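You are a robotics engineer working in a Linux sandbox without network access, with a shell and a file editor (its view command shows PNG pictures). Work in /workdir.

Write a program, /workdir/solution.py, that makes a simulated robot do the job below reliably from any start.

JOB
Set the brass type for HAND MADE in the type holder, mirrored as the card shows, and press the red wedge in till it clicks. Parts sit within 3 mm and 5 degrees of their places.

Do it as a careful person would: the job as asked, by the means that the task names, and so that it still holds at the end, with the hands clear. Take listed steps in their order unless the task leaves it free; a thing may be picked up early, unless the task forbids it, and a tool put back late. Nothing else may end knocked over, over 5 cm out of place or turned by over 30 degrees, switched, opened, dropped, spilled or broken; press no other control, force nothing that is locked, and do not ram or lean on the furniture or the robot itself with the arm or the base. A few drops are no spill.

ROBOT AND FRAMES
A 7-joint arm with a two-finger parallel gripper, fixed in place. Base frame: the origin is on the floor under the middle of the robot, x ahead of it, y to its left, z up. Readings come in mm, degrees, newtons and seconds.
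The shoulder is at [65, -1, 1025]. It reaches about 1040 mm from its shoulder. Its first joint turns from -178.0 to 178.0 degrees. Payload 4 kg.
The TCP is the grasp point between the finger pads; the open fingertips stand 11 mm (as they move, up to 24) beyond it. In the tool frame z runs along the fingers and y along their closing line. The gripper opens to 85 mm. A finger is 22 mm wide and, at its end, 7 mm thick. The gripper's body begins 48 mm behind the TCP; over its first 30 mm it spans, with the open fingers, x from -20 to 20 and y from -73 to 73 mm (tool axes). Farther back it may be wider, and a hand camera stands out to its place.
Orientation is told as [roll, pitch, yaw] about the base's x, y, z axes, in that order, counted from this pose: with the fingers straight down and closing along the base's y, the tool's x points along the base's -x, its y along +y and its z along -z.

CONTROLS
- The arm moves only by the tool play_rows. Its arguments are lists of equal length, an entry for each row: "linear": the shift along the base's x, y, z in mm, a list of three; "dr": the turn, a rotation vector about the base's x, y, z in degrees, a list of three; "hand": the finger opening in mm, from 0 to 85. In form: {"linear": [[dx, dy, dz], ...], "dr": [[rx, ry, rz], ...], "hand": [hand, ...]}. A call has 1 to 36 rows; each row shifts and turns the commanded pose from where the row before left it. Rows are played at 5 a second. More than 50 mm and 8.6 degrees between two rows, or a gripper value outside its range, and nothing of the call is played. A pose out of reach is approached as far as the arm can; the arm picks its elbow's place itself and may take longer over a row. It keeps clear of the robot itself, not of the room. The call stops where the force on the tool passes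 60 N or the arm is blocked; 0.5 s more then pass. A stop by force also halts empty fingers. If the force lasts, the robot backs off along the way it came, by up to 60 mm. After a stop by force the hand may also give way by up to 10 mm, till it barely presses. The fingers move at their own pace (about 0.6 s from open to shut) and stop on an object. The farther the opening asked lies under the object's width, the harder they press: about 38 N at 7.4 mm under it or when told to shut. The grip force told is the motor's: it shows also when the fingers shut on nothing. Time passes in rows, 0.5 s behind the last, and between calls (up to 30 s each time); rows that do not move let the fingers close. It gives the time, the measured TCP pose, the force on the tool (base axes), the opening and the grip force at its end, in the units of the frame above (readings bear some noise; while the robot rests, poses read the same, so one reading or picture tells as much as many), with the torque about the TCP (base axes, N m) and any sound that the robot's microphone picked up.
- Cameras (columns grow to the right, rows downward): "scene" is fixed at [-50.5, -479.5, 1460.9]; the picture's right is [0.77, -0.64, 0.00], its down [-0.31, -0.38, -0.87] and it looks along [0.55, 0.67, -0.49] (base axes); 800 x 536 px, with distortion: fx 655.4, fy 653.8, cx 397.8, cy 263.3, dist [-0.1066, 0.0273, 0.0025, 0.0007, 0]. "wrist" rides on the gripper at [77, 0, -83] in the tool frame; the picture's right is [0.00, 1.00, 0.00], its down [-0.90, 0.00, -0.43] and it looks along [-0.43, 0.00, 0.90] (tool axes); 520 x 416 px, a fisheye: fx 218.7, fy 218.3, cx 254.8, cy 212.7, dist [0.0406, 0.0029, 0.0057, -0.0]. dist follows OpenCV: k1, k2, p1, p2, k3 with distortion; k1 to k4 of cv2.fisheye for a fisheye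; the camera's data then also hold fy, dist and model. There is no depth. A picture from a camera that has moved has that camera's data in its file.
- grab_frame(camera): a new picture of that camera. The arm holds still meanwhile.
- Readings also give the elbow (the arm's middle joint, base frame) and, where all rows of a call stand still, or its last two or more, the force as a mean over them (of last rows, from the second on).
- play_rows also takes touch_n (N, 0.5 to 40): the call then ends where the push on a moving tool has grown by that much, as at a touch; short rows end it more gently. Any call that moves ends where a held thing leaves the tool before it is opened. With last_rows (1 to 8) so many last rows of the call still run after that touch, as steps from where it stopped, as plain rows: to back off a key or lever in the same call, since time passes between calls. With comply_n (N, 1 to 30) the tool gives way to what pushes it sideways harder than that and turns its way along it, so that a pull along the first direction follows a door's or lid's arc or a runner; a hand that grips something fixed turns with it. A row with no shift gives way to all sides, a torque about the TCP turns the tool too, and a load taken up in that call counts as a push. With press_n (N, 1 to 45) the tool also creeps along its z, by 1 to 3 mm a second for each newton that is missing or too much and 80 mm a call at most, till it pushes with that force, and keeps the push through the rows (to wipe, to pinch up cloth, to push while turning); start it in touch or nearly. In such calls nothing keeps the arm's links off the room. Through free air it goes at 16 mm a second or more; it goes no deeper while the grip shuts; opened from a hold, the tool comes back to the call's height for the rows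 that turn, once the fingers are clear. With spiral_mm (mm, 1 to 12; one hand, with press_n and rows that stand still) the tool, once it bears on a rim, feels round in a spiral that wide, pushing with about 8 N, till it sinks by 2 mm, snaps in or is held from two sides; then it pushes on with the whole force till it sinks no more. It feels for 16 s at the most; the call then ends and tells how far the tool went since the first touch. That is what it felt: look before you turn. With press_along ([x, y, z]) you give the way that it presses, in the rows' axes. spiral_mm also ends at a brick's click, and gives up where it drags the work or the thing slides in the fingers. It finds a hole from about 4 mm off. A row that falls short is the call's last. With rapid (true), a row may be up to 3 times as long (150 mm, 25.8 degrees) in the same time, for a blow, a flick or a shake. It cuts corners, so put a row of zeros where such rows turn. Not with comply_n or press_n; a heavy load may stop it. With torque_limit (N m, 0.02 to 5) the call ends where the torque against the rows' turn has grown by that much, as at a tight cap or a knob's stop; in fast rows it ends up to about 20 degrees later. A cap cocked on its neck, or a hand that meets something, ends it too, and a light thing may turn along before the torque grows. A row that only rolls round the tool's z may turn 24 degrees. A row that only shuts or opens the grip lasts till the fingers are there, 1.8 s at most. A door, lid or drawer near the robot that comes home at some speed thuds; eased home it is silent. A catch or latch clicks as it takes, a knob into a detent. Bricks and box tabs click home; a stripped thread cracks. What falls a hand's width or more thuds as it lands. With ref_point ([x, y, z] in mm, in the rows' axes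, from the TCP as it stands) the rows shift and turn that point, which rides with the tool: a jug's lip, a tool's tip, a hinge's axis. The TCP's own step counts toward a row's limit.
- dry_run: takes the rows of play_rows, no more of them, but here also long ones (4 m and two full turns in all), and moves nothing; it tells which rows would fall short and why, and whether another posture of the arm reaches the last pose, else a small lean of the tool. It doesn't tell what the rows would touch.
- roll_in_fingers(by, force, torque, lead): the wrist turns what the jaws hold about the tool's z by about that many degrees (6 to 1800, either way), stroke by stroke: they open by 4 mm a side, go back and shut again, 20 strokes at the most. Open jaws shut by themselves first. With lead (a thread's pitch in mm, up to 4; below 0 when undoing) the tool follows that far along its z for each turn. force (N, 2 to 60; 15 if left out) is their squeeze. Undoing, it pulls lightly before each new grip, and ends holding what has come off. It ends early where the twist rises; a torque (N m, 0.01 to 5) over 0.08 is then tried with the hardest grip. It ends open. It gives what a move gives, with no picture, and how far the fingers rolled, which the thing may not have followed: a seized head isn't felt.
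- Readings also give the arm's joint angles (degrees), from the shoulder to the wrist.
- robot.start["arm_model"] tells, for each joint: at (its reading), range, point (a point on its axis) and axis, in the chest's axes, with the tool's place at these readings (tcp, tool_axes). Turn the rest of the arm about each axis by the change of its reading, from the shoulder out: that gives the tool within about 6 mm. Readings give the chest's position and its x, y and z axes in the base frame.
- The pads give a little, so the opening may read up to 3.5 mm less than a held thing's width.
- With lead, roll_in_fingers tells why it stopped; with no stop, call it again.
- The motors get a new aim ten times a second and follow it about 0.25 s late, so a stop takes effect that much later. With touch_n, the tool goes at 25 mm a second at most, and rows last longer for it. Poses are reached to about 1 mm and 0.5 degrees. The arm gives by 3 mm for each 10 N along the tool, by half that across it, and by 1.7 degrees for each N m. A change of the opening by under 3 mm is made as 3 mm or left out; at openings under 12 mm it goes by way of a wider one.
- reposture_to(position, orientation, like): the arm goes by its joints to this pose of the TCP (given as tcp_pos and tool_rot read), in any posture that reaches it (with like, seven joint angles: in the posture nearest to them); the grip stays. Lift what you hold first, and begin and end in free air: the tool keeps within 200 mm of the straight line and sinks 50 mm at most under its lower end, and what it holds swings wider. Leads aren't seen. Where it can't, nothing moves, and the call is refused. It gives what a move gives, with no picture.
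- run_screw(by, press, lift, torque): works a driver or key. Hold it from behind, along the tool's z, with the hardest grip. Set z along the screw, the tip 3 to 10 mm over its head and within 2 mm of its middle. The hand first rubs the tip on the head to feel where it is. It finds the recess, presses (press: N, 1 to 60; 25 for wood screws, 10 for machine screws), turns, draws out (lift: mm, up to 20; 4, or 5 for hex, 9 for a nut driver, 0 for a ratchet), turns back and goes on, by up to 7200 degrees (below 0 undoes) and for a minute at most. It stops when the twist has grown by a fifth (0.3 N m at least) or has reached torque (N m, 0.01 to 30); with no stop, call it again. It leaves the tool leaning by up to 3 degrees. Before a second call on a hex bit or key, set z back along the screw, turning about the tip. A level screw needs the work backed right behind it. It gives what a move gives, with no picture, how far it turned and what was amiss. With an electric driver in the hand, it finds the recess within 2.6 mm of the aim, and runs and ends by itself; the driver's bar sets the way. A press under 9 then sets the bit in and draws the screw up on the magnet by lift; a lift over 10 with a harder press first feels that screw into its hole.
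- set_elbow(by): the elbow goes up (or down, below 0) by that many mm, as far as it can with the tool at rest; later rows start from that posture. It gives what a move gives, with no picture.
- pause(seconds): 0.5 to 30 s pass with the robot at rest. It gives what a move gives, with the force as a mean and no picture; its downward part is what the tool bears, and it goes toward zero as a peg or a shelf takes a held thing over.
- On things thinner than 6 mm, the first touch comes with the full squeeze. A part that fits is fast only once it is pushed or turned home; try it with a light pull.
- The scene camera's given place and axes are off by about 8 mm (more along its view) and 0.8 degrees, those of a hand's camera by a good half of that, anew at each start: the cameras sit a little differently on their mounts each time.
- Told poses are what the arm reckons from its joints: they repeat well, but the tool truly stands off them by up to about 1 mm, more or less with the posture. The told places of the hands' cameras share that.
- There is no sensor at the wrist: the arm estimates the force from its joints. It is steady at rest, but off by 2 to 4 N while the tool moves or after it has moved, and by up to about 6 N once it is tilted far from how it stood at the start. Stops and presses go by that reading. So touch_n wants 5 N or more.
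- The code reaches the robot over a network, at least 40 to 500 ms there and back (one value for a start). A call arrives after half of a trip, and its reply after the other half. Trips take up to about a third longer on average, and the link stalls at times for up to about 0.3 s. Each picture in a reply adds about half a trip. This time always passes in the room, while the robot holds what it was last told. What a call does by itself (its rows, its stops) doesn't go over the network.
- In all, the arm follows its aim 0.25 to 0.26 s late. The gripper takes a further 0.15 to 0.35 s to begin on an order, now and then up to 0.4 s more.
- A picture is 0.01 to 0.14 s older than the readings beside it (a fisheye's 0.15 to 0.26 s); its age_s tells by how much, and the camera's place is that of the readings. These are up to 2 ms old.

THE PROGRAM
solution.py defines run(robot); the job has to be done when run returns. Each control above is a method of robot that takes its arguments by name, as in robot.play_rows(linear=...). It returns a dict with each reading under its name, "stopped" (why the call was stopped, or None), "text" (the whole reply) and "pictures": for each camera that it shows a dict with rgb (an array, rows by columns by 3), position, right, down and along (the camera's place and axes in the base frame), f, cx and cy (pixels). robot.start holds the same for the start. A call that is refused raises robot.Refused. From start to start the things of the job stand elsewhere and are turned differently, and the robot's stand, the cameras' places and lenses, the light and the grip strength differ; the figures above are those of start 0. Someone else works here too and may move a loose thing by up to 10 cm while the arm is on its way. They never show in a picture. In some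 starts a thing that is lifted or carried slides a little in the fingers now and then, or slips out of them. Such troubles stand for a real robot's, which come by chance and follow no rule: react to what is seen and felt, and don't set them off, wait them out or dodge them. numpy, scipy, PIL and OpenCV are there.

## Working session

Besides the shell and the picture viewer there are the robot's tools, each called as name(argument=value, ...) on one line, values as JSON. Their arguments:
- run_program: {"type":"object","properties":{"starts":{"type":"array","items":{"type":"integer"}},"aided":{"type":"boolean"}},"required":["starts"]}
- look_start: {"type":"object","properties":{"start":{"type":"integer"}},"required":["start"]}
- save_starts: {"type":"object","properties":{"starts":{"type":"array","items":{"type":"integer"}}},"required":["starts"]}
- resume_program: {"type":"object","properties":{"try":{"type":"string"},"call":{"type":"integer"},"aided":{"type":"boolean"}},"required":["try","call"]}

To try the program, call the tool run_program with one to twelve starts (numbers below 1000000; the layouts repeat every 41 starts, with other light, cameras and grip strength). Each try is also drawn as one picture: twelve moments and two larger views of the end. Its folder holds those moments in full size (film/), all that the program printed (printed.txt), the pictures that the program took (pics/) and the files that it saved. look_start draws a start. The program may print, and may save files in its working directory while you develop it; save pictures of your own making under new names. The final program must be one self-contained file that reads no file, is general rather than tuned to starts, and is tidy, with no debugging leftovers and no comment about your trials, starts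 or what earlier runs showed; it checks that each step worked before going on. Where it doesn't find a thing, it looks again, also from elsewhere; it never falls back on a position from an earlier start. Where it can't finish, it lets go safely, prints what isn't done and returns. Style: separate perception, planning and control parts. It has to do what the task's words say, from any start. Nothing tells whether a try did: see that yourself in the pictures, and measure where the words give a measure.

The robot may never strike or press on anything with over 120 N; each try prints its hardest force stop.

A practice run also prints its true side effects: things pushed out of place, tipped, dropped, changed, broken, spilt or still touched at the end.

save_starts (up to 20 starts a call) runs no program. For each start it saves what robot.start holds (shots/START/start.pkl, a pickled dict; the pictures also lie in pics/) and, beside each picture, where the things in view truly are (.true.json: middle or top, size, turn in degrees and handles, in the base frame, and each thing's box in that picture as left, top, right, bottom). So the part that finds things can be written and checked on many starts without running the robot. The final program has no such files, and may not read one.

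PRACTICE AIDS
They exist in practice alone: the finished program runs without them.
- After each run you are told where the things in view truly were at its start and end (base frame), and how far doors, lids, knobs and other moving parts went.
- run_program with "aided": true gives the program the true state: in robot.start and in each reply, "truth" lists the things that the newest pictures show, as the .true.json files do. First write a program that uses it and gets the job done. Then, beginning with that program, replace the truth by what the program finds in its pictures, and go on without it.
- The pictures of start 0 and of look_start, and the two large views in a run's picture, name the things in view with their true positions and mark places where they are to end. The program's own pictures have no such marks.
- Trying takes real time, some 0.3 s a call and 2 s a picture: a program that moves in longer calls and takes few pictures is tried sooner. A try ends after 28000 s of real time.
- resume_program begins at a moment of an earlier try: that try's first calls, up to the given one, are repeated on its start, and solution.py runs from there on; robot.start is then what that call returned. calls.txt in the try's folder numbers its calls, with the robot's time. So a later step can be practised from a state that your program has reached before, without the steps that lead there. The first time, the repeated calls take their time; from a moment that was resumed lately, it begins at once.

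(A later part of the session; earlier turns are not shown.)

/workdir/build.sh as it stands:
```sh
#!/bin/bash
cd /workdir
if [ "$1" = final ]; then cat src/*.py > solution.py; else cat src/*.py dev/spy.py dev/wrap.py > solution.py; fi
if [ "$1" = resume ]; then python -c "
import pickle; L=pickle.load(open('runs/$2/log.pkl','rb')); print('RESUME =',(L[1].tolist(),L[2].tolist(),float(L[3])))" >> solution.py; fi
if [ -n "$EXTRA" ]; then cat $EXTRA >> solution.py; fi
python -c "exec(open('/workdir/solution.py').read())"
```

```bash
cd /workdir && cat src/a_parts.py src/a_robot.py src/d_scene.py src/f_arm.py
```

```text
"""Set brass type for HAND MADE in the type holder and lock it with the wedge.

After the dimensions of the parts and the robot come perception (pictures to
poses), planning (poses to grasps), control (grasps to motions) and the job
that ties them together. Lengths are in mm, angles in degrees.

The wrist camera finds the tray, the holder and each part. The blocks go into
the slot one by one and are slid up to the row. The wedge is stood up, set
behind the row and pressed till it clicks. Each step is checked; after one that
failed, the hand lets go, everything is found anew and the work goes on.
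"""
from contextlib import suppress
from copy import copy
from dataclasses import dataclass, field, replace
from functools import lru_cache
from itertools import chain, islice, product

import cv2
import numpy as np
from scipy import ndimage
from scipy.optimize import least_squares
from scipy.spatial import Delaunay
from scipy.spatial.transform import Rotation

# ============================================================================
# The parts, the robot and their geometry
# ============================================================================

TEXT = "HAND MADE"                  # set from the handle's end of the slot on
BLANK, WEDGE = " ", "wedge"

# A block's frame: origin under its middle, x across the letter, y up the letter.
WIDTH = {"H": 15.0, "A": 16.0, "N": 15.0, "D": 15.0, "M": 18.0, "E": 13.0,
         "T": 14.0, "L": 13.0, "K": 15.0, BLANK: 11.0, WEDGE: 16.0}
DEPTH = 17.0                        # of every block and of the wedge, across the slot
BODY_HEIGHT, FACE_HEIGHT = 20.0, 23.0
STROKE, LETTER_HEIGHT = 2.6, 13.4
TWO_WAY = ("H", "N", BLANK, WEDGE)  # these look the same after a half turn

_STEM, _LEFT_STEM = [(1, -1), (1, 1)], [(-1, -1), (-1, 1)]
_BOWL = [(-np.sin(a), np.cos(a)) for a in np.linspace(0, np.pi, 7)]
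GLYPHS = {                          # middle lines of the strokes, mirrored as type is
    "H": [_STEM, _LEFT_STEM, [(-1, 0), (1, 0)]],
    "A": [[(-1, -1), (0, 1), (1, -1)], [(-0.45, -0.42), (0.45, -0.42)]],
    "N": [_STEM, _LEFT_STEM, [(-1, -1), (1, 1)]],
    "D": [_STEM, [(1, 1)] + _BOWL + [(1, -1)]],
    "M": [_STEM, _LEFT_STEM, [(-1, 1), (0, -0.48), (1, 1)]],
    "E": [_STEM, [(-1, 1), (1, 1)], [(-1, -1), (1, -1)], [(-0.6, 0), (1, 0)]],
    "T": [[(-1, 1), (1, 1)], [(0, -1), (0, 1)]],
    "L": [_STEM, [(-1, -1), (1, -1)]],
    "K": [_STEM, [(1, -0.15), (-1, 1)], [(0.25, 0.25), (-1, -1)]],
}

# The wedge, standing: a steel foot tapered at its bottom, a neck, a red knob.
TAPER_TOP, FOOT_TOP, NECK_TOP, KNOB_TOP = 5.0, 14.0, 17.0, 31.0
NECK_RADIUS, KNOB_RADIUS = 4.6, 7.5

# The holder's frame: origin in the middle of its top, x toward the handle.
HOLDER_LENGTH, HOLDER_WIDTH, HOLDER_HEIGHT = 187.5, 50.5, 36.0
HANDLE_END = 204.0
SLOT_LENGTH, SLOT_DEPTH = 151.5, 10.0
TRAY_LENGTH, TRAY_WIDTH, TRAY_FLOOR, TRAY_RIM = 250.0, 200.0, 5.0, 9.0
CARD_HEIGHT = 121.0


def name_of(kind):
    return {BLANK: "blank", WEDGE: "wedge"}.get(kind, f"letter {kind}")


# ---------------------------------------------------------------- geometry

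UP = np.array([0.0, 0.0, 1.0])
QUARTER_TURNS = Rotation.create_group("O").as_matrix().round()


def turn(axis, degrees):
    """Rotation matrix about "x", "y" or "z"."""
    c, s = np.cos(np.radians(degrees)), np.sin(np.radians(degrees))
    return np.array({"x": [[1, 0, 0], [0, c, -s], [0, s, c]],
                     "y": [[c, 0, s], [0, 1, 0], [-s, 0, c]],
                     "z": [[c, -s, 0], [s, c, 0], [0, 0, 1]]}[axis], float)


def heading(degrees):
    return turn("z", degrees)[:, 0]


def bearing(vector):
    return float(np.degrees(np.arctan2(vector[1], vector[0])))


def wrap(degrees, period=360.0):
    return (degrees + period / 2) % period - period / 2


def at_height(point, z):
    return np.array([point[0], point[1], z], float)


def apart(a, b):
    """Level distance between two points."""
    return float(np.hypot(a[0] - b[0], a[1] - b[1]))


def grid(xs, ys, z=0.0):
    """Points (rows by y, columns by x) of a level grid."""
    x, y = np.meshgrid(xs, ys)
    return np.stack([x, y, np.full(x.shape, float(z))], -1)


def span(half, step):
    """Evenly spaced values from about -half to half, with 0 among them."""
    n = int(round(half / step))
    return np.arange(-n, n + 1) * float(step)


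def rectangle(length, width, z):
    return np.array([[1, 1, 0], [-1, 1, 0], [-1, -1, 0], [1, -1, 0]]) * [length / 2, width / 2, 0] + z * UP


def circle(radius, z, corners=16):
    return np.array([radius * heading(360 * (k + 0.5) / corners) + z * UP for k in range(corners)])


@dataclass(frozen=True)
class Pose:
    """A frame: its origin and its axes (columns)."""
    p: np.ndarray
    R: np.ndarray

    @staticmethod
    def level(point, yaw):
        return Pose(np.asarray(point, float), turn("z", yaw))

    @property
    def yaw(self):
        return bearing(self.R[:, 0])

    def out(self, points):
        return np.asarray(points, float) @ self.R.T + self.p

    def into(self, points):
        return (np.asarray(points, float) - self.p) @ self.R

    def __matmul__(self, other):
        return Pose(self.out(other.p), self.R @ other.R)

    def inverse(self):
        return Pose(-self.p @ self.R, self.R.T)

    def shifted(self, by):
        return Pose(self.p + by, self.R)


IDENTITY = Pose(np.zeros(3), np.eye(3))


# ---------------------------------------------------------------- the robot

OPEN, AJAR, SHUT = 85.0, 32.0, 0.0
FINGER_WIDTH = 22.0
TOOL_DOWN = np.diag([-1.0, 1.0, -1.0])
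CAMERA_ON_TOOL = np.array([77.0, 0.0, -83.0])
WRIST_ON_TOOL = np.array([0.0, 0.0, -309.5])
SHOULDER = np.array([60.0, 0.0, 1025.0])
WRIST_NEAREST, WRIST_REACH = 310.0, 716.0


def fingertip(opening):
    """How far the fingertips stand beyond the TCP; they swing on links."""
    return float(np.sqrt(57.15 ** 2 - (opening / 2 - 5.3) ** 2) - 33.0)


def azimuth(point):
    return bearing(point - SHOULDER)


def in_work_area(point):
    return 250 < apart(point, SHOULDER) < 760


def stretch(tool):
    """The distance of the wrist from the shoulder."""
    return np.linalg.norm(tool.out(WRIST_ON_TOOL) - SHOULDER)


def tool_at(point, yaw, pitch=0.0):
    """The tool with its camera trailing the heading yaw; a pitch over 0 raises the camera."""
    return Pose(np.asarray(point, float), turn("z", yaw) @ turn("y", pitch) @ TOOL_DOWN)


def wrist_turn(tool):
    """How far the tool's heading is from the shoulder's direction; the wrist's stop is at 180."""
    return wrap(bearing(tool.R[:, 1]) + 90 - azimuth(tool.p))


def tool_yaw(tool):
    """The tool's heading, counted so that no way between two of them passes the wrist's stop."""
    return azimuth(tool.p) - 180 + wrist_turn(tool)


# ---------------------------------------------------------------- what is known of the scene

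@dataclass
class Scene:
    """Where things are: the row of set blocks and the loose parts, wherever they rest."""
    bench: float
    ground: Ground
    tray: Pose
    holder: Pose
    row: list
    loose: list
    blocked: list                                   # poses of the hand that came to nothing
    used_spots: list = field(default_factory=list)  # (kind, spot) where parts were shifted to
    bold: bool = False                              # plans may come near the clutter and grip sloping faces

    def over_tray(self, points):
        """How far points lie inside the tray's outline."""
        return -(np.abs(self.tray.into(points))[..., :2] - [TRAY_LENGTH / 2, TRAY_WIDTH / 2]).max(-1)

    def over_holder(self, point, margin=0.0):
        return bool((np.abs(self.holder.into(point))[:2] < np.array([HOLDER_LENGTH, HOLDER_WIDTH]) / 2 + margin).all())

    def over_slot(self, point):
        return bool((np.abs(self.holder.into(point))[:2] < [SLOT_LENGTH / 2, 4.0]).all())

    def spot_under(self, point):
        """The point of the bench, tray or holder under a point."""
        if self.over_holder(point):
            return at_height(point, self.holder.p[2] - SLOT_DEPTH * self.over_slot(point))
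        return at_height(point, self.bench + TRAY_FLOOR * (self.over_tray(point) > 0))

    def settled(self, part):
        """A part whose height was measured, put on the floor under it if that is about that high."""
        floors = {self.spot_under(point)[2] for point in [part.middle, *(part.middle + circle(9, 0, 8))]}
        drop = min((floor - part.floor for floor in floors), key=abs)
        return replace(part, pose=part.pose.shifted(drop * UP)) if drop > -5.0 else part

    def knows(self, point):
        return any(apart(point, part.middle) < 14 for part in self.row + self.loose)

    def row_end(self):
        """Where the set type ends, along the holder."""
        if not self.row:
            return SLOT_LENGTH / 2
        return self.holder.into(self.row[-1].pose.p)[0] - WIDTH[self.row[-1].kind] / 2

    def wanting(self):
        """The kinds of blocks that the text needs and that aren't known, in its order."""
        kinds = list(TEXT)
        for part in self.row + self.loose:
            if part.kind in kinds:
                kinds.remove(part.kind)
        return kinds

    def forget(self, part):
        self.loose = [other for other in self.loose if other is not part]

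    def move_holder(self, holder):
        shift = holder @ self.holder.inverse()
        self.holder, self.row = holder, [replace(part, pose=shift @ part.pose) for part in self.row]

    def spots_on_holder(self, views, colour, height):
        """Where a colour shows about that high over the holder."""
        return [spot for view in views for spot in colour_spots(view, self.holder.p[2] + height, colour, 40.0)
                if self.over_holder(spot, 5)]

    def at_tray_or_holder(self, point):
        return self.over_tray(point) > -12 or self.over_holder(point, 12)

    def may_be_part(self, point):
        """Whether a spot of colour lies on the tray, the holder or the wood near them."""
        if self.at_tray_or_holder(point):
            return True
        near = min(apart(point, on) for on in np.linspace(self.tray.p, self.holder.p, 20)) < 260
        ring = point + circle(30, 0)
        on_wood = self.ground.woody(ring).mean() > 0.2 and self.ground.from_clutter(ring).max() > 0
        return near and on_wood and in_work_area(point)


def read_loose_part(views, scene, point, kind):
    """The part that rests near a point in any way; kind is what it is taken for unless its letter shows."""
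    def fitted(part, freedom):
        part = refine(views, part, freedom)
        return part if kind == WEDGE else refine(views, right_way_round(views, part, kind), freedom)

    spot = scene.spot_under(point)
    part = read_wedge(views, spot) if kind == WEDGE else read_stray_block(views, spot, kind)
    part = refine(views, scene.settled(fitted(part, RISE)))
    if part.score > 0.85:
        return part
    askew = fitted(part if kind == WEDGE else read_askew_block(views, part.middle, kind), TUMBLE)
    return askew if askew.score > part.score + 0.07 and not askew.flat else part


# ============================================================================
# Control
# ============================================================================

class Trouble(Exception):
    """A step did not work out."""


class OutOfReach(Trouble):
    """The arm's joints came to an end on the way."""


class Arm:
    """Straight moves, guarded moves and pictures, on top of the robot's calls."""
    ROWS, ROW_TURN = 36, 8.0

    def __init__(self, robot):
        self.robot = robot
        self.mount = IDENTITY
        self.clicks = 0
        self.note(robot.start)
        self.aim, self.hand = self.pose, OPEN

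    def note(self, reply):
        rotation = Rotation.from_euler("xyz", reply["tool_rot"], degrees=True).as_matrix()
        self.pose = Pose(np.array(reply["tcp_pos"], float), rotation @ TOOL_DOWN)
        self.opening, self.joints = float(reply["grip_width"]), reply["joint angles"]
        self.force = np.array(reply.get("mean force", reply["ft_force"]), float)
        heard = reply.get("text", "").partition("heard")[2]
        self.clicks += "snap" in heard or "click" in heard

    @property
    def holding(self):
        return self.hand == SHUT and self.opening > 6.0

    def play(self, poses, **options):
        """One row for each pose. Returns why the robot stopped, or None."""
        for first in range(0, len(poses), self.ROWS):
            way = [self.aim] + poses[first:first + self.ROWS]
            try:
                reply = self.robot.play_rows(**rows_along(way, self.hand), **options)
            except self.robot.Refused as refusal:
                raise Trouble(f"a move was refused: {refusal}") from None
            self.note(reply)
            self.aim = way[-1]
            if "out of reach" in reply["text"]:
                self.aim = self.pose
                raise OutOfReach("a pose was out of reach")
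            if reply["stopped"]:
                self.aim = nearest_on(way, self.pose) if "touch_n" in options else self.pose
                return reply["stopped"]
        return None

    def go(self, *targets, hand=None):
        """Through free air."""
        self.hand = self.hand if hand is None else hand
        step = 26.0 if self.holding else 40.0
        stopped = self.play(way_through([self.aim, *targets], step, self.ROW_TURN) + [targets[-1]])
        if stopped:
            raise Trouble(f"the arm {stopped}")
        self.aim = self.aim.shifted((self.pose.p - self.aim.p) / 2)

    def feel(self, target, force=9.0, step=4.0):
        """Toward a target, stopping at a touch. Returns how far above it the tool ends."""
        self.play(way_through([self.aim, target], step, 2.0), touch_n=force)
        return self.pose.p[2] - target.p[2]

    def push(self, by):
        """A short, slow move against something; the arm's own give makes the force."""
        target = self.aim.shifted(by)
        return self.play(way_through([self.aim, target], 2.0, 2.0) + [target] * 2)

    def grip(self, opening):
        """Stops leaning on anything, then opens or shuts the fingers."""
        if np.linalg.norm(self.pose.p - self.aim.p) > 1.5:
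            self.play([Pose(self.pose.p, self.aim.R)])
        self.hand = opening
        self.play([self.aim] * 3)

    def untwist(self):
        """Brings the arm into its plain posture, with the elbow up, where the tool stands."""
        if abs(self.joints[2]) <= 20.0:
            return
        plain = [azimuth(self.pose.p), 20.0, 0.0, 75.0, 0.0, 85.0, wrist_turn(self.pose)]
        orientation = Rotation.from_matrix(self.pose.R @ TOOL_DOWN).as_euler("xyz", degrees=True).tolist()
        with suppress(self.robot.Refused):
            self.note(self.robot.reposture_to(position=self.pose.p.tolist(), orientation=orientation, like=plain))
            self.aim = self.pose

    def can_follow(self, poses):
        way = way_through([self.aim, *poses], 200.0, 40.0)[:self.ROWS]
        try:
            return "fall short" not in self.robot.dry_run(**rows_along([self.aim] + way, self.hand))["text"]
        except self.robot.Refused:
            return False

    def look(self):
        picture = self.robot.grab_frame(camera="wrist")["pictures"]["wrist"]
        return View(picture, self.pose, self.opening, self.mount)
```

```bash
cd /workdir && cat src/g_job.py
```

```text
# ============================================================================
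# The job
# ============================================================================

class Typesetter:
    """The steps of the job, each with its check, and the way back from a failed one."""
    MOST_SETBACKS, MOST_MOVES = 14, 60
    GOOD_FIT, FAIR_FIT = 0.71, 0.5

    def __init__(self, robot):
        self.arm = Arm(robot)
        self.bench = self.scene = None
        self.taken_from = None          # the tool's pose when it took what it holds
        self.depth_readings = []        # the grip's readings across blocks
        self.blocked = []               # poses of the hand that came to nothing
        self.moves, self.calibrated, self.locked = 0, False, False

    def run(self):
        for setbacks in range(self.MOST_SETBACKS):
            try:
                survey = self.survey(setbacks)
                if not self.calibrated:
                    self.calibrate(survey)
                self.take_stock(survey)
                while len(self.scene.row) < len(TEXT):
                    self.advance(TEXT[len(self.scene.row)])
                while not self.wedge_in_slot():
                    self.advance(WEDGE)
                self.press_wedge()
                self.check_result()
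                print("The type is set and the wedge has clicked in.")
                break
            except Exception as trouble:    # a failed check, or a picture that can't be made sense of
                print(f"Setback: {trouble}.")
                self.let_go()
        else:
            done = TEXT[:len(self.scene.row)] if self.scene else ""
            print(f"Not finished: of '{TEXT}', '{done}' is set; the wedge is {'' if self.locked else 'not '}locked.")
        with suppress(Trouble):
            self.rise()

    # ------------------------------------------------------------ getting about

    def travel(self, tool, hand=None):
        """Up to the cruising height, across, and down to a pose."""
        way = [self.arm.aim, tool]
        if self.bench is not None:
            way = [raised(pose, self.bench) for pose in way]
        if self.scene:
            way[1:1] = detour(*way, self.scene)
        if way[0].p[2] > self.arm.aim.p[2] + 5 and hand is not None and hand != self.arm.hand:
            self.arm.go(way[0])
        self.arm.go(*way, tool, hand=hand)

    def rise(self):
        """Straight up, then to where the hand is well clear of everything."""
        if self.bench is not None:
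            radius = np.clip(apart(self.arm.aim.p, SHOULDER), 400, 480)
            self.travel(viewpoint(at_height(SHOULDER + radius * heading(azimuth(self.arm.aim.p)), self.bench + 310),
                                  tool_yaw(self.arm.aim)))

    def look_from(self, point, height=175.0, yaw=None):
        """A picture from a height over the bench; from higher or nearer if the card or the arm's reach asks for it."""
        tools = [viewpoint(at_height(point - nearer * heading(azimuth(point)), self.bench + z), yaw)
                 for nearer in (0, 40, 80) for z in np.arange(height, 320, 20)]
        tools = [tool for tool in tools if stretch(tool) < WRIST_REACH] or tools
        clear = (tool for tool in tools if not self.scene or clutter_room(tool, self.scene) > 0)
        self.travel(next(clear, tools[-1]), AJAR)
        return self.arm.look()

    def let_go(self):
        """Puts back what the hand holds and opens it."""
        with suppress(Trouble):
            if self.arm.holding:
                self.travel(self.taken_from.shifted(25 * UP))
                self.arm.feel(self.taken_from.shifted(-6 * UP), 7.0, 2.0)
        with suppress(Trouble):
            self.arm.grip(max(self.arm.hand, AJAR))

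    # ------------------------------------------------------------ finding things

    def survey(self, attempt):
        """Pictures of the whole work place; each attempt takes them from other places."""
        radius, offset = 530 + (0, -40, 40)[attempt % 3], (0, 7)[attempt % 2]
        self.rise()
        self.arm.untwist()
        views = []
        for angle in np.arange(86, 0, -21) + offset:
            eye = at_height(SHOULDER + radius * heading(angle), SURVEY_HEIGHT)
            self.travel(viewpoint(eye, angle - 90, 8), OPEN)
            views.append(self.arm.look())
        return views

    def find_tray(self, survey):
        """The clearest pale rectangle of the tray's size that has brass on it."""
        spots = [spot for view in survey for spot in colour_spots(view, self.bench + 15, brass)]
        for tray in Chart(survey, self.bench + TRAY_FLOOR).plates(TRAY_LENGTH, TRAY_WIDTH):
            if in_work_area(tray.p) and sum(on_tray(tray, spot) for spot in spots) >= 3:
                return tray
        raise Trouble("the tray wasn't found")

    def find_holder(self, chart, tray):
        """Takes a closer look at each grey bar of the holder's size, from over the card's height."""
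        guesses = chart.plates(HOLDER_LENGTH, HOLDER_WIDTH)
        if self.scene:
            guesses.insert(1, self.scene.holder)
        for guess in guesses:
            if in_work_area(guess.p) and not on_tray(tray, guess.p):
                guess = Pose(at_height(guess.p, self.bench + HOLDER_HEIGHT), guess.R)
                view = self.look_from(guess.p, 250, across(guess))
                holder = fit_holder(view, guess, 14.0)
                if holder:
                    return toward_handle(view, holder)
        raise Trouble("the holder wasn't found")

    def calibrate(self, survey):
        """Finds how the camera sits on the hand, from the letters on the tray, and the bench's height."""
        self.bench = bench_height(survey)
        tray = self.find_tray(survey)
        views = self.look_around(tray)
        sightings = letter_sightings(views, tray)
        if len(sightings) < 20:
            raise Trouble("too few letters were read on the tray")
        mount, face_z, errors = calibrate_mount(views, sightings, tray.p[2] + FACE_HEIGHT)
        if np.percentile(errors, 75) > 0.7 or np.linalg.norm(mount.p) > 25:
            raise Trouble("the pictures of the tray don't agree")
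        self.arm.mount, self.bench = mount, face_z - FACE_HEIGHT - TRAY_FLOOR
        for view in survey:
            view.seat(mount)
        rise = self.touch_holder(self.find_holder(Chart(survey, self.bench + 20), tray))
        self.arm.mount, _, _ = calibrate_mount(views, sightings, face_z + rise, z_known=True)
        self.bench += rise
        self.calibrated = True

    def look_around(self, tray):
        """Pictures of the tray with the hand turned several ways; the way down to it is felt."""
        stations = ((120, 0, 185), (60, -45, 225), (0, -70, 195), (0, 70, 225), (-60, 45, 190), (-120, 0, 200))
        tools = [viewpoint(at_height(tray.out([along, 0, 0]), self.bench + height), azimuth(tray.p) + 180 + side)
                 for side, along, height in stations]
        above = viewpoint(at_height(tray.p, SURVEY_HEIGHT), tool_yaw(tools[0]))
        self.arm.go(above, hand=OPEN)
        if self.arm.feel(tools[0], 12.0, 8.0) > 5.0:
            self.arm.go(above)
            raise Trouble("the bench is higher than it looked")
        views = []
        for tool in tools:
            self.arm.go(tool)
            views.append(self.arm.look())
        return views

    def touch_holder(self, holder):
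        """By how much the holder's top is felt higher than it was seen."""
        tools = [holder @ tool_at([0, 0, fingertip(AJAR)], yaw) for yaw in (0, 180)]
        tool = min(tools, key=lambda tool: abs(wrist_turn(tool)))
        self.travel(tool.shifted(32 * UP), AJAR)
        self.arm.feel(tool.shifted(-28 * UP), 8.0, 2.0)
        before = self.arm.pose.p[2]
        self.arm.push(-4 * UP)
        rise = self.arm.pose.p[2] - tool.p[2]
        if before - self.arm.pose.p[2] > 2.5 or abs(rise) > 22:
            raise Trouble("the holder wasn't felt where it was seen")
        return rise

    def take_stock(self, survey):
        """Finds the tray, the holder, the row in it and all loose parts afresh."""
        for view in survey:
            view.seat(self.arm.mount)
        chart, tray = Chart(survey, self.bench + 20), self.find_tray(survey)
        holder = self.find_holder(chart, tray)
        self.scene = scene = Scene(self.bench, Ground(chart, tray, holder), tray, holder, [], [], self.blocked)
        close_views = self.read_holder()
        tray_views = [self.look_from(tray.out([x, 0, 0]), 190) for x in (-55, 55)]
        doubtful = self.read_tray(tray_views) + scene.spots_on_holder(close_views, brass, 8)
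        self.look_into(doubtful, lambda: (scene.wanting() or [BLANK])[0], 6)
        hidden = self.read_tray([view.without(scene.loose) for view in tray_views])
        astray = [spot for view in survey for spot in colour_spots(view, self.bench + 10, brass, 42.0)
                  if scene.over_tray(spot) < 15 and not scene.over_holder(spot, 15)]
        self.look_into(hidden + astray, lambda: (scene.wanting() or [None])[0], 7)
        knobs = scene.spots_on_holder(close_views, red, 15)
        knobs += [spot for view in survey for spot in colour_spots(view, self.bench + 10, red, 42.0)]
        self.look_into(knobs, lambda: None if any(part.kind == WEDGE for part in scene.loose) else WEDGE, 4)

    def read_tray(self, views):
        """Notes the blocks that stand on the tray; returns the spots of brass that aren't read as such."""
        scene, doubtful = self.scene, []
        for view in views:
            for spot in colour_spots(view, self.bench + 15, brass, 40.0):
                if scene.over_tray(spot) > 5 and not scene.knows(spot):
                    near = showing(views, spot) or [view]
                    block = read_block(near, scene.spot_under(spot))
                    lettered = block.kind != BLANK and pattern_at(near, block, BODY_HEIGHT) > LEAST_PATTERN
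                    if (lettered and block.score > self.GOOD_FIT) or (block.kind == BLANK and block.score > 0.85):
                        scene.loose.append(block)
                    else:
                        doubtful.append(spot)
        return doubtful

    def read_holder(self):
        """Reads the row in the slot; returns the pictures."""
        scene = self.scene
        views = [self.look_from(scene.holder.out([x, 0, 0]), yaw=across(scene.holder)) for x in (40, -40)]
        for view in views:
            holder = fit_holder(view, scene.holder)
            if holder is None:
                raise Trouble("the holder isn't where it was")
            scene.holder = holder
        scene.row = read_row(views, scene.holder)
        return views

    def look_into(self, spots, wanted, most):
        """Inspects spots that no known part explains, for the kind that wanted() names."""
        visited = []
        for spot in spots:
            new = not self.scene.knows(spot) and all(apart(spot, other) > 25 for other in visited)
            if new and wanted() and len(visited) < most and self.scene.may_be_part(spot):
                visited.append(spot)
                self.inspect(spot, wanted())

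    def inspect(self, point, kind):
        """Looks at a place from three sides, at a fallen block also from its ends; notes the part there."""
        scene, outward = self.scene, azimuth(point)
        beside = [part for part in scene.loose if apart(part.middle, point) < 30]
        views = [self.look_from(point + 55 * heading(outward + side), yaw=outward + 180).without(beside)
                 for side in (0, 120, 240)]
        part = read_loose_part(views, scene, point, kind)
        if part.score > self.FAIR_FIT and part.kind != WEDGE and not part.upright:
            axis = Pose.level(part.middle, bearing(part.pose.R[:, 2]))
            ends = [self.look_from(axis.out([x, 0, 0]), yaw=across(axis)).without(beside) for x in (-90, 90)]
            part = read_loose_part(views + showing(ends, part.middle), scene, part.middle, kind)
        least = self.FAIR_FIT if scene.at_tray_or_holder(part.middle) else self.GOOD_FIT
        if part.score < least or scene.knows(part.middle) or not -3 < part.floor - self.bench < 55:
            return None
        scene.loose.append(part)
        return part

    # ------------------------------------------------------------ handling parts

    def advance(self, kind):
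        """Makes one move that brings a part of a kind to the slot or nearer to it."""
        part, move = self.choose_move(kind)
        try:
            self.carry_out(part, move)
        except OutOfReach:
            self.blocked.append(move.pick)
            raise

    def carry_out(self, part, move):
        move = self.drag(move) if move.dragged else self.pick(move)
        self.scene.forget(part)
        if move.dragged:
            self.find_again(move)
        elif move.goal:
            self.put_down(move)
            self.find_again(move)
        elif part.kind == WEDGE and self.arm.opening < np.median(self.depth_readings or [DEPTH]) - 0.55:
            self.arm.grip(AJAR)     # the pads are on its narrow way, which belongs along the slot
            self.scene.loose.append(replace(move.part, pose=move.part.pose @ Pose.level(np.zeros(3), 90)))
        else:
            self.set_in_slot(move)

    def choose_move(self, kind):
        """The best planned move that the arm can follow, and the part that it takes."""
        self.moves += 1
        if self.locked:
            raise Trouble("the locked row doesn't read as it should")
        if self.moves > self.MOST_MOVES:
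            raise Trouble("too many moves have come to nothing")
        for part, move in islice(moves_for(self.scene, kind), 8):
            if self.arm.can_follow(move.way(self.scene)):
                return part, move
        if any(part.kind == kind for part in self.scene.loose):
            raise Trouble(f"there is no way to take the {name_of(kind)}")
        raise Trouble(f"no {name_of(kind)} was found")

    def pick(self, move):
        """Checks that the part is still there, and grips it. Returns the move as it was gripped."""
        self.travel(move.pick.shifted(40 * UP), AJAR)
        view = self.arm.look()
        part = refine([view], move.part)
        if part.kind == WEDGE and part.upright:
            part = replace(part, pose=Pose(part.pose.p, move.part.pose.R))
        if part.score < self.FAIR_FIT or apart(part.middle, move.part.middle) > 4.0:
            raise Trouble(f"the {part.name} isn't where it was")
        if any(15 < apart(spot, part.middle) < 40 and not self.scene.knows(spot)
               for spot in colour_spots(view, part.floor + 10, brass)):
            raise Trouble(f"something has come to lie beside the {part.name}")
        move = replace(move, part=part)
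        self.arm.go(move.pick.shifted(28 * UP))
        deeper = 2.5 if move.goal and self.scene.over_slot(part.body) else 0.0     # till the tips rest on the holder
        short = self.arm.feel(move.pick.shifted(-deeper * UP)) - deeper
        if short > 6.0:
            self.blocked.append(move.pick)
            raise Trouble(f"the fingers met something on their way to the {part.name}")
        self.arm.grip(SHUT)
        self.taken_from = self.arm.aim
        width = np.ptp(part.corners @ move.pick.R[:, 1])
        if not self.arm.holding:
            self.blocked += [move.pick] if move.goal else []
            raise Trouble(f"the fingers shut without the {part.name}")
        if move.goal is None and abs(self.arm.opening - width) > 1.6:
            raise Trouble(f"the {part.name} wasn't gripped as planned")
        if move.goal is None and part.kind != WEDGE:
            self.depth_readings.append(self.arm.opening)
        return replace(move, grasp=part.pose.inverse() @ move.pick.shifted(short * UP))

    def put_down(self, move):
        """Sets the held part down by touch."""
        tool = move.drop(self.scene)
        self.travel(tool.shifted(20 * UP))
        short = self.arm.feel(tool.shifted(-9 * UP), 7.0, 2.0)
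        if not 2.0 < short < 22.0 or not self.arm.holding:
            raise Trouble(f"the {move.part.name} couldn't be put down")
        self.arm.grip(AJAR)

    def drag(self, move):
        """Bears on a part with the shut fingertips and draws it along."""
        self.travel(move.pick.shifted(20 * UP), SHUT)
        touched = 2.0 < self.arm.feel(move.pick.shifted(-8 * UP), 7.0, 2.0) < 14.0
        if touched:
            self.arm.push(-4 * UP)
            self.arm.push(move.goal.p - move.part.pose.p)
        self.arm.go(raised(self.arm.aim, self.bench))
        if not touched:
            self.blocked.append(move.pick)
            raise Trouble(f"the {move.part.name} wasn't felt under the fingers")
        return move

    def find_again(self, move):
        """Looks how a part rests after a move."""
        expected = replace(move.part, pose=move.goal)
        self.scene.used_spots.append((expected.kind, expected.middle))
        part = self.inspect(expected.middle, expected.kind)
        if part is None:
            raise Trouble(f"the {expected.name} isn't where it was put")
        if part.kind == WEDGE and part.upright and expected.upright:
            self.scene.loose[-1] = replace(part, pose=Pose(part.pose.p, move.goal.R))

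    def check_holder(self, tool):
        """Measures the holder anew from about a pose over it, and if need be from higher up."""
        for lift in (0, 30):
            self.travel(holder_viewpoint(self.scene, tool.shifted(lift * UP)))
            holder = fit_holder(self.arm.look(), self.scene.holder)
            if holder:
                self.scene.move_holder(holder)
                return holder
        raise Trouble("the holder isn't where it was")

    def set_in_slot(self, move):
        """Lowers the held part into the slot, slides it up to the row and checks it there."""
        scene, kind, name = self.scene, move.part.kind, move.part.name
        holder = self.check_holder(raised(move.drop(scene), self.bench))
        spare = max(SLOT_DEPTH + 1.0 - pad_outline(move.grasp)[:, 2].min(), 0.0)
        for offset in ([0, 0, 0], [-1.2, 0, 0], [0, 1.2, 0], [0, -1.2, 0]):
            tool = move.drop(scene).shifted(holder.R @ offset + spare * UP)
            self.arm.go(raised(self.arm.aim, scene.bench), raised(tool, scene.bench))
            if self.arm.feel(tool, 11.0, 3.0) + spare < SLOT_DEPTH - 1.5:
                break
        else:
            raise Trouble(f"the {name} doesn't go into the slot")
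        if not self.arm.holding:
            raise Trouble(f"the {name} slipped out over the slot")
        place = snug_place(scene, kind)
        if kind != WEDGE:
            way = place.into(self.arm.aim.p)[0] - move.grasp.p[0]
            self.arm.push(holder.R[:, 0] * (2.0 - way) + (self.arm.pose.p[2] - self.arm.aim.p[2]) * UP)
        self.arm.grip(AJAR)
        view = self.look_from(place.p, yaw=tool_yaw(tool))
        found = part_in_slot(view, place, kind)
        if found is None:
            raise Trouble(f"the {name} doesn't sit in its place")
        (scene.loose if kind == WEDGE else scene.row).append(found)

    def wedge_in_slot(self):
        place = snug_place(self.scene, WEDGE)
        return next((part for part in self.scene.loose if part.kind == WEDGE and part.upright
                     and apart(part.pose.p, place.p) < 4.0 and part.floor < place.p[2] + 6.0), None)

    def press_wedge(self):
        """Presses on the knob with the shut fingers, harder and harder, until the catch is heard."""
        if self.locked:
            return
        holder = self.scene.holder
        top = at_height(self.wedge_in_slot().pose.p, holder.p[2] - SLOT_DEPTH + KNOB_TOP + fingertip(SHUT))
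        tool = min((tool_at(top, holder.yaw + yaw) for yaw in (0, 180)), key=lambda tool: abs(wrist_turn(tool) - 60))
        self.travel(tool.shifted(15 * UP), SHUT)
        clicks, rest = self.arm.clicks, self.arm.force[2]
        if self.arm.feel(tool.shifted(-8 * UP), 7.0, 2.0) < 5.0:
            raise Trouble("the wedge wasn't felt under the fingers")
        while self.arm.clicks == clicks and self.arm.force[2] - rest < 50 and self.arm.aim.p[2] > top[2] - 45:
            if self.arm.push(-3 * UP):
                break
        self.locked = self.arm.clicks > clicks or self.arm.pose.p[2] < top[2] + 0.3
        self.arm.go(tool.shifted(15 * UP))
        if not self.locked:
            raise Trouble("the wedge didn't click")

    def check_result(self):
        views = self.read_holder()
        if len(self.scene.row) < len(TEXT) or not part_in_slot(views[-1], snug_place(self.scene, WEDGE), WEDGE):
            raise Trouble("the last look doesn't show the finished row")


def run(robot):
    Typesetter(robot).run()
```

```bash
cd /workdir && cat src/e_plan.py
```

```text
# ============================================================================
# Planning
# ============================================================================

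def turn_between(a, b):
    """The turn from one pose of the tool to another: a swing about the vertical and a tilt (rotation vector)."""
    swing = tool_yaw(b) - tool_yaw(a)
    return swing, Rotation.from_matrix(turn("z", -swing) @ b.R @ a.R.T).as_rotvec(degrees=True)


def between(a, b, share):
    swing, tilt = turn_between(a, b)
    tilted = Rotation.from_rotvec(share * tilt, degrees=True).as_matrix()
    return Pose(a.p + share * (b.p - a.p), turn("z", share * swing) @ tilted @ a.R)


def way_through(poses, step, turn_step):
    """Poses at most a step apart, on straight lines through the given ones (without the first)."""
    way = []
    for a, b in zip(poses, poses[1:]):
        swing, tilt = turn_between(a, b)
        count = int(np.ceil(max(np.linalg.norm(b.p - a.p) / step, np.linalg.norm([swing, *tilt]) / turn_step, 1)))
        way += [between(a, b, k / count) for k in range(1, count + 1)]
    return way


def rows_along(way, hand):
    pairs = list(zip(way, way[1:]))
    return {"linear": [(b.p - a.p).tolist() for a, b in pairs],
            "dr": [Rotation.from_matrix(b.R @ a.R.T).as_rotvec(degrees=True).tolist() for a, b in pairs],
            "hand": [float(hand)] * len(pairs)}


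def gap_between(a, b):
    """How unlike two poses are; a degree counts as about a millimetre."""
    return np.linalg.norm(a.p - b.p) + 40 * np.linalg.norm(a.R - b.R)


def nearest_on(way, pose):
    """The pose on a way that the tool has got to."""
    choices = []
    for a, b in zip(way, way[1:]):
        line = b.p - a.p
        share = np.clip((pose.p - a.p) @ line / (line @ line + 1e-9), 0, 1)
        turned = Rotation.from_matrix(b.R @ a.R.T).as_rotvec() * share
        choices.append(Pose(a.p + share * line, Rotation.from_rotvec(turned).as_matrix() @ a.R))
    best = min(choices, key=lambda choice: gap_between(choice, pose))
    return best if gap_between(best, pose) < 5 else pose


# ---------------------------------------------------------------- room for the hand

SURVEY_HEIGHT = SHOULDER[2] + 190   # of the camera while the bench's height isn't known
CRUISE = 92.0           # height of the TCP over the bench at which a held part clears the set type
BLOCK_GRIP = 9.5        # fingertips over a block's foot: it gets down to the slot's floor, or very nearly
WEDGE_GRIP = 7.5        # the same for the wedge, whose foot is short and can't topple in its gap
TIP_PITCH = 50.0        # a part is tipped up from this pitch to 90 degrees less


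def raised(tool, bench):
    return Pose(at_height(tool.p, max(tool.p[2], bench + CRUISE)), tool.R)


def in_reach(tool):
    return WRIST_NEAREST < stretch(tool) < WRIST_REACH and abs(wrist_turn(tool)) < 155


def across(holder):
    """The heading across the holder that points more toward the robot."""
    return azimuth(holder.p) + 180 + wrap(holder.yaw + 90 - azimuth(holder.p), 180)


def viewpoint(eye, yaw=None, pitch=0.0):
    """The tool with its camera at a point, leant outward as far as the arm's reach demands."""
    tool = tool_at(eye, azimuth(eye) + 180 if yaw is None else yaw, pitch)
    for lean in range(0, 35, 5):
        R = Rotation.from_rotvec(heading(azimuth(eye) - 90) * lean, degrees=True).as_matrix() @ tool.R
        leant = Pose(eye - R @ CAMERA_ON_TOOL, R)
        if in_reach(leant):
            break
    return leant


@lru_cache(None)
def hand_points(opening):
    """Points all over the two pads, and over the rest of the hand, in the tool's frame."""
    def block(xs, ys, zs, step):
        axes = [np.linspace(a, b, int(abs(b - a) / step) + 2) for a, b in (xs, ys, zs)]
        points = np.stack(np.meshgrid(*axes), -1).reshape(-1, 3)
        return np.vstack([points, points * [1, -1, 1]])

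    inner, tip, half = opening / 2, fingertip(opening), FINGER_WIDTH / 2
    pads = block((-half, half), (inner, inner + 7.5), (tip, tip - 19), 6)
    rest = [block((-14, 14), (inner, inner + 17), (tip - 19, tip - 38), 10),
            block((-20, 20), (inner, inner + 36), (tip - 38, -48), 14),
            block((-38, 38), (0, 45), (-72, -160), 22),
            block((58, 93), (0, 25), (-70, -105), 12),
            block((-35, -55), (0, 25), (-75, -115), 14)]
    return pads, np.vstack(rest)


def room(points, scene, without):
    """The distance of points from the holder and from all parts but one."""
    boxes = [(Pose(part.middle, part.pose.R), [WIDTH[part.kind], DEPTH, part.height])
             for part in scene.row + scene.loose if part is not without]
    below = scene.holder.shifted(-HOLDER_HEIGHT / 2 * UP)
    boxes.append((below, [HOLDER_LENGTH, HOLDER_WIDTH, HOLDER_HEIGHT]))
    boxes.append((below.shifted(below.R[:, 0] * HANDLE_END / 2), [HANDLE_END, 30.0, 30.0]))
    return np.min([np.linalg.norm(np.maximum(np.abs(pose.into(points)) - np.array(size) / 2, 0), axis=-1)
                   for pose, size in boxes], 0)


def clutter_room(tool, scene):
    """How far the hand's low parts are from the clutter, which leans or stands back from its near edge."""
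    points = tool.out(np.vstack(hand_points(AJAR)))
    height = points[:, 2] - scene.bench
    nearer = points - 0.4 * height[:, None] * heading(azimuth(tool.p))
    gap = scene.ground.from_clutter(nearer[height < CARD_HEIGHT + 8]).min(initial=100.0)
    return gap + (25.0 if scene.bold else -10.0)


def detour(start, goal, scene):
    """A pose to pass on the way, nearer to the robot, if the straight way would brush the card."""
    def least_room(via):
        return min(clutter_room(pose, scene) for pose in way_through([start, *via, goal], 25.0, 20.0))

    middle = between(start, goal, 0.5)
    choices = [[]] + [[middle.shifted(-pull * heading(azimuth(middle.p)))] for pull in (40, 80, 120)]
    enough = min(0.0, clutter_room(start, scene), clutter_room(goal, scene)) - 3.0
    return next((via for via in choices if least_room(via) > enough), max(choices, key=least_room))


def hand_room(tool, scene, without, opening=AJAR):
    """The hand's least distance from things; all of it but the pads is to keep 4 mm more."""
    if any(gap_between(tool, pose) < 6.0 for pose in scene.blocked):
        return 0.0
    pads, rest = (tool.out(points) for points in hand_points(opening))
    at_rim = pads[np.abs(scene.over_tray(pads) - 3) < 7]
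    over_floor = rest[:, 2] - scene.bench - TRAY_RIM * (scene.over_tray(rest) > -10)
    return min(room(pads, scene, without).min(), room(rest, scene, without).min() - 4, clutter_room(tool, scene),
               at_rim[:, 2].min(initial=np.inf) - scene.bench - TRAY_RIM + 2, over_floor.min() - 2)


def free_spots(scene, part):
    """Places to put a part down, on the tray or on wood that is surely the bench; the handiest first."""
    borne = [scene.tray.out(rectangle(TRAY_LENGTH, TRAY_WIDTH, 0)),
             scene.tray.out(rectangle(TRAY_LENGTH + 170, 110, 0)),
             scene.holder.out(rectangle(HOLDER_LENGTH, HOLDER_WIDTH, 0)),
             part.middle + circle(12, 0)]
    spots = scene.tray.out(grid(span(520, 13), span(260, 13)).reshape(-1, 3))
    spots = spots[Delaunay(np.vstack(borne)[:, :2]).find_simplex(spots[:, :2]) >= 0]
    inside = scene.over_tray(spots)
    on_wood = (inside < -28) & (scene.ground.from_clutter(spots) > 40)
    spots[:, 2] = np.where(on_wood, scene.bench, scene.bench + TRAY_FLOOR)
    spots = spots[(on_wood | (inside > 32)) & (room(spots + 10 * UP, scene, part) > 28)]

    def cost(spot):
        return apart(spot, part.middle) + 150 * (scene.over_tray(spot) < 0) + 4 * max(apart(spot, SHOULDER) - 630, 0)

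    return sorted((spot for spot in spots if 330 < apart(spot, SHOULDER) < 720), key=cost)


# ---------------------------------------------------------------- grasps and moves

@dataclass(frozen=True)
class Move:
    """A part, the tool's pose in the part's frame, and where the part is to rest (None: in the slot)."""
    part: Part
    grasp: Pose
    goal: Pose = None
    dragged: bool = False

    @property
    def pick(self):
        return self.part.pose @ self.grasp

    def drop(self, scene):
        return (self.goal or slot_place(scene, self.part.kind)) @ self.grasp

    def way(self, scene):
        drop = self.drop(scene)
        above = raised(self.pick, scene.bench)
        return [above, self.pick, above, raised(drop, scene.bench), drop]


def snug_place(scene, kind):
    """The pose of the next part in the slot, with no gap in the row."""
    before = sum(WIDTH[part.kind] for part in scene.row)
    return scene.holder @ Pose.level([SLOT_LENGTH / 2 - before - WIDTH[kind] / 2, 0, -SLOT_DEPTH], 0)


def slot_place(scene, kind):
    """Where the next part is lowered: a block a little way from the row, the wedge amid what is left."""
    x = (scene.row_end() - SLOT_LENGTH / 2) / 2 if kind == WEDGE else scene.row_end() - WIDTH[kind] / 2 - 3.0
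    return scene.holder @ Pose.level([x, 0, -SLOT_DEPTH], 0)


def pad_outline(tool, length=0.0):
    """The corners of the shut pads' end, and the points that far up their edges."""
    half, tip = FINGER_WIDTH / 2, fingertip(DEPTH)
    return tool.out([[x, 0, z] for x in (-half, half) for z in (tip, tip - length)])


def slot_moves(scene, part, spare=0.0):
    """Straight into the slot. The pads take the part across it and stay clear of the row."""
    height = SLOT_DEPTH + 1.5 if scene.over_slot(part.middle) else WEDGE_GRIP if part.kind == WEDGE else BLOCK_GRIP
    as_read = 180 if part.kind != WEDGE and part.pose.R[:, 1] @ heading(azimuth(part.middle)) < 0 else 0
    moves = []
    for half_turn in (0, 180) if part.kind in TWO_WAY else (0,):
        turned = replace(part, pose=part.pose @ Pose.level(np.zeros(3), half_turn))
        for yaw in (0, 180):
            for pitch in (0, -6, 6, -12, 12):
                tool = tool_at(np.zeros(3), yaw, pitch)
                pads = pad_outline(tool, BODY_HEIGHT - height)
                grasp = tool.shifted([WIDTH[part.kind] / 2 - 1.0 - pads[:, 0].max(), 0, height - pads[:, 2].min()])
                cost = 30 * abs(pitch) + abs(wrist_turn(turned.pose @ grasp) - 60) + (half_turn != as_read)
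                moves.append((cost, Move(turned, grasp)))
    for _, move in sorted(moves, key=lambda pair: pair[0]):
        if all(map(in_reach, move.way(scene))) and hand_room(move.pick, scene, part) > 0.8 + spare:
            yield move


def rising_sides(part):
    """The level directions of which one has to come to the top to bring a fallen part nearer to standing."""
    if part.pose.R[2, 2] > -0.5:
        return [bearing(part.pose.R[:, 2])]
    return [part.pose.yaw, part.pose.yaw + 180]


def lean_headings(scene, spot):
    """Where the hand may lean at a spot: along the bench and a little toward the robot, best away from the holder."""
    side = 1 if wrap(azimuth(spot) - azimuth(scene.holder.p)) > 0 else -1
    return [azimuth(spot) + side * angle for angle in (112, 135, -112, -135)]


def tip_moves(scene, part, spots, spare=0.0):
    """A quarter turn about the line between the pads, which stands a lying part up."""
    for side in rising_sides(part):
        if not 92 < abs(wrap(side - azimuth(part.middle))) < 150:
            continue
        foot = Pose.level(at_height(part.middle, part.floor), side)
        foot = foot.shifted(foot.R[:, 0] * foot.into(part.corners)[:, 0].min())
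        tool = tool_at(np.zeros(3), 0, TIP_PITCH)
        pads = pad_outline(tool)
        pick = foot @ tool.shifted([pads[:, 0].max() - pads[:, 0].min() + 2.2, 0, 1.5] - pads[pads[:, 2].argmin()])
        if not in_reach(raised(pick, scene.bench)) or hand_room(pick, scene, part) < 2.0 + spare:
            continue
        for spot in spots:
            for lean in lean_headings(scene, spot):
                R = turn("z", lean + 180) @ turn("y", -90) @ turn("z", -side) @ part.pose.R
                goal = replace(part, pose=Pose(spot, R)).moved_to(spot)
                move = Move(part, part.pose.inverse() @ pick, goal.pose)
                if all(map(in_reach, move.way(scene))) and hand_room(move.drop(scene), scene, part) > 2.0 + spare:
                    yield move


def top_grasps(scene, part):
    """Deep grasps from above, in the part's frame; the least tilted and least crowded first."""
    steepest = 0.75 if scene.bold else 0.4
    least_hold = 1.2 if scene.bold and scene.over_slot(part.body) else 4.5
    level = [k for k in range(2 if part.kind == WEDGE else 3) if abs(part.pose.R[2, k]) < steepest]
    floor = max(part.floor, scene.holder.p[2] - 0.7) if scene.over_holder(part.body) else part.floor
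    found = []
    for k, side, pitch, roll in product(level, (90, -90), (0, -10, 10, -20, 20, -30, 30), (0, -9, 9, -18, 18)):
        axis = part.pose.R[:, k]
        tool = Pose(np.zeros(3), turn("z", bearing(axis) + side) @ turn("x", roll) @ turn("y", pitch) @ TOOL_DOWN)
        pads = pad_outline(tool)
        lowest = pads[:, 2].min() - (AJAR / 2 + 7.5) * abs(tool.R[2, 1])
        tool = tool.shifted(at_height(part.body - pads.mean(0), floor + 2.0 - lowest))
        width = np.ptp(part.corners @ axis)
        upper_tip = pad_outline(tool)[:, 2].mean() + width / 2 * abs(tool.R[2, 1])
        if upper_tip > part.corners[:, 2].max() - least_hold:
            continue
        shut_pads = hand_points(round(width))[0]
        for aside in (0, -7, 7) if roll == 0 else (0,):
            grasp = tool.shifted(aside * np.cross(tool.R[:, 1], UP))
            if in_reach(raised(grasp, scene.bench)):
                gap = min(hand_room(grasp, scene, part), room(grasp.out(shut_pads), scene, part).min())
                lean = abs(pitch) + 4 * abs(roll) + 150 * abs(axis[2])
                cost = lean + 3 * abs(aside) + 5 * (k == 2) + 20 * max(3 - gap, 0)
                found.append((cost, gap, part.pose.inverse() @ grasp))
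    return [grasp for _, gap, grasp in sorted(found, key=lambda entry: entry[0]) if gap > 0.5]


def shift_moves(scene, part):
    """To a free spot, turned so that the part can go on from there."""
    grasps = top_grasps(scene, part)[:12]
    for spot in free_spots(scene, part) if grasps else []:
        if any(kind == part.kind and apart(spot, used) < 10 for kind, used in scene.used_spots):
            continue
        if part.upright:
            turns = [0, scene.holder.yaw - part.pose.yaw]
        else:
            turns = [lean - side for lean in lean_headings(scene, spot) for side in rising_sides(part)]
        for degrees in turns:
            there = replace(part, pose=Pose(spot, turn("z", degrees) @ part.pose.R)).moved_to(spot)
            after = replace(scene, loose=[there if other is part else other for other in scene.loose])
            if not next(slot_moves(after, there, 2.5) if part.upright else tip_moves(after, there, [spot], 2.5), None):
                continue
            for grasp in grasps:
                move = Move(part, grasp, there.pose)
                if all(map(in_reach, move.way(scene))) and hand_room(move.drop(scene), scene, part) > 4.0:
                    yield move
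                    break


def drag_steps(scene, part):
    """Level steps that take a part farther from the things around it; the best first."""
    along = -scene.holder.R[:, 0]
    if scene.over_slot(part.middle):
        return [18 * along] if scene.over_slot(part.middle + 30 * along) else []
    steps = [length * heading(angle) for angle, length in product(range(0, 360, 30), (20, 35))]
    if scene.over_holder(part.middle, 45):
        steps.append(along * (scene.holder.into(part.middle)[0] + HOLDER_LENGTH / 2 + 35))
    outline = np.vstack([part.corners, (part.corners + part.middle) / 2])
    found = []
    for step in steps:
        way = [outline + share * step for share in np.linspace(0, 1, 12)]
        rooms = np.array([room(points, scene, part).min() for points in way])
        clutter = np.array([scene.ground.from_clutter(points).min() for points in way])
        floors = {scene.spot_under(point)[2] for point in np.vstack(way[3:])}
        gain = np.minimum(rooms, 25) + np.minimum(clutter, 25)
        leeway = 15 if scene.bold else 5
        unhindered = rooms.min() > min(rooms[0], 3) - 1 and clutter.min() > min(clutter[0], 3) - leeway
        if unhindered and len(floors) == 1 and gain[-1] > gain[0] + 4:
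            found.append((gain[-1], step))
    return [step for _, step in sorted(found, key=lambda entry: -entry[0])]


def drag_moves(scene, part):
    """Under the shut fingertips out into the open, for a part that is too hemmed in to be gripped."""
    def least_room(tool, step):
        way = [tool.shifted(share * step) for share in np.linspace(0, 1, 5)]
        return min(hand_room(pose, scene, part, SHUT) if in_reach(raised(pose, scene.bench)) else 0.0 for pose in way)

    top = at_height(part.body, part.corners[:, 2].max() + fingertip(SHUT))
    for step, offset in product(drag_steps(scene, part), ([0, 0, 0], [3, 0, 0], [0, 4, 0], [0, -4, 0])):
        point = top + turn("z", bearing(step)) @ offset
        tool = max((tool_at(point, yaw) for yaw in range(0, 360, 15)), key=lambda tool: least_room(tool, step))
        if least_room(tool, step) > 0.5:
            yield Move(part, part.pose.inverse() @ tool, part.pose.shifted(step), dragged=True)


def moves_for(scene, kind):
    """Moves that clear the holder of other parts, then such as bring a part of a kind nearer to the slot.

    Each comes with the part that it takes; the most direct come first.
    """
    strays = [part for part in scene.loose if part.kind != kind and scene.over_holder(part.middle)]
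    parts = sorted((part for part in scene.loose if part.kind == kind),
                   key=lambda part: (not scene.over_holder(part.middle), apart(part.middle, SHOULDER)))
    for scene, part in product((scene, replace(scene, bold=True)), strays + parts):
        moves = chain(shift_moves(scene, part), drag_moves(scene, part))
        if part.kind == kind and part.upright:
            moves = chain(slot_moves(scene, part), moves)
        elif part.kind == kind and part.flat:
            moves = chain(tip_moves(scene, part, free_spots(scene, part)), moves)
        yield from ((part, move) for move in moves)


def holder_viewpoint(scene, tool):
    """The tool near a pose over the slot, shifted so that its camera sees the holder's end ahead of it."""
    ahead = np.sign(np.cross(tool.R[:, 1], UP) @ scene.holder.R[:, 0])
    x, _, height = scene.holder.into(tool.out(CAMERA_ON_TOOL))
    pitch = np.degrees(np.arcsin(tool.R[2, 0]))
    inside = np.clip(ahead * x + HOLDER_LENGTH / 2, 12, height * np.tan(np.radians(21 + pitch)) - 12)
    return tool.shifted(scene.holder.R[:, 0] * (ahead * (inside - HOLDER_LENGTH / 2) - x))
```

```bash
cd /workdir && EXTRA=dev/inject2.py ./build.sh && tail -30 solution.py
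```

```text
        if job.arm.opening>6 and sp.start['grip_force']>5: job.arm.hand=SHUT
        elif job.arm.opening<60: job.arm.hand=AJAR
    import builtins
    def pr(*a):
        import sys
        builtins.print(f'[c{sp.n}]',*a); dbg('PRINT',*a)
        if sys.exc_info()[0] not in (None,Trouble): builtins.print(traceback.format_exc()[-900:])
    g['print']=pr
    try:
        job.run()
    finally:
        pickle.dump((LOG,job.arm.mount.p,job.arm.mount.R,job.bench,WAYS,SEEN),open('log.pkl','wb'))


_pick=Typesetter.pick
_rng=[None]; _count=[0]
def _pick2(self,move):
    move=_pick(self,move); name=move.part.name
    if _rng[0] is None: _rng[0]=np.random.default_rng(int(abs(self.arm.mount.p[0])*1e4))
    r=_rng[0]
    others=[p for p in self.scene.loose if p.kind!=WEDGE and p.upright and apart(p.middle,move.part.middle)>30]
    if _count[0]<3 and move.goal is None and move.part.kind!=WEDGE and others and r.random()<0.6:
        _count[0]+=1
        arm=self.arm; o=others[int(r.integers(len(others)))]
        spot=o.middle+r.uniform(13,19)*heading(r.uniform(0,360))
        goal=Pose(arm.aim.p+at_height(spot-move.part.middle,r.uniform(28,36)),arm.aim.R)
        self.travel(goal); arm.grip(AJAR)
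        raise Trouble(f'INJECTED drop of {name} beside {o.name}')
    return move
Typesetter.pick=_pick2
```

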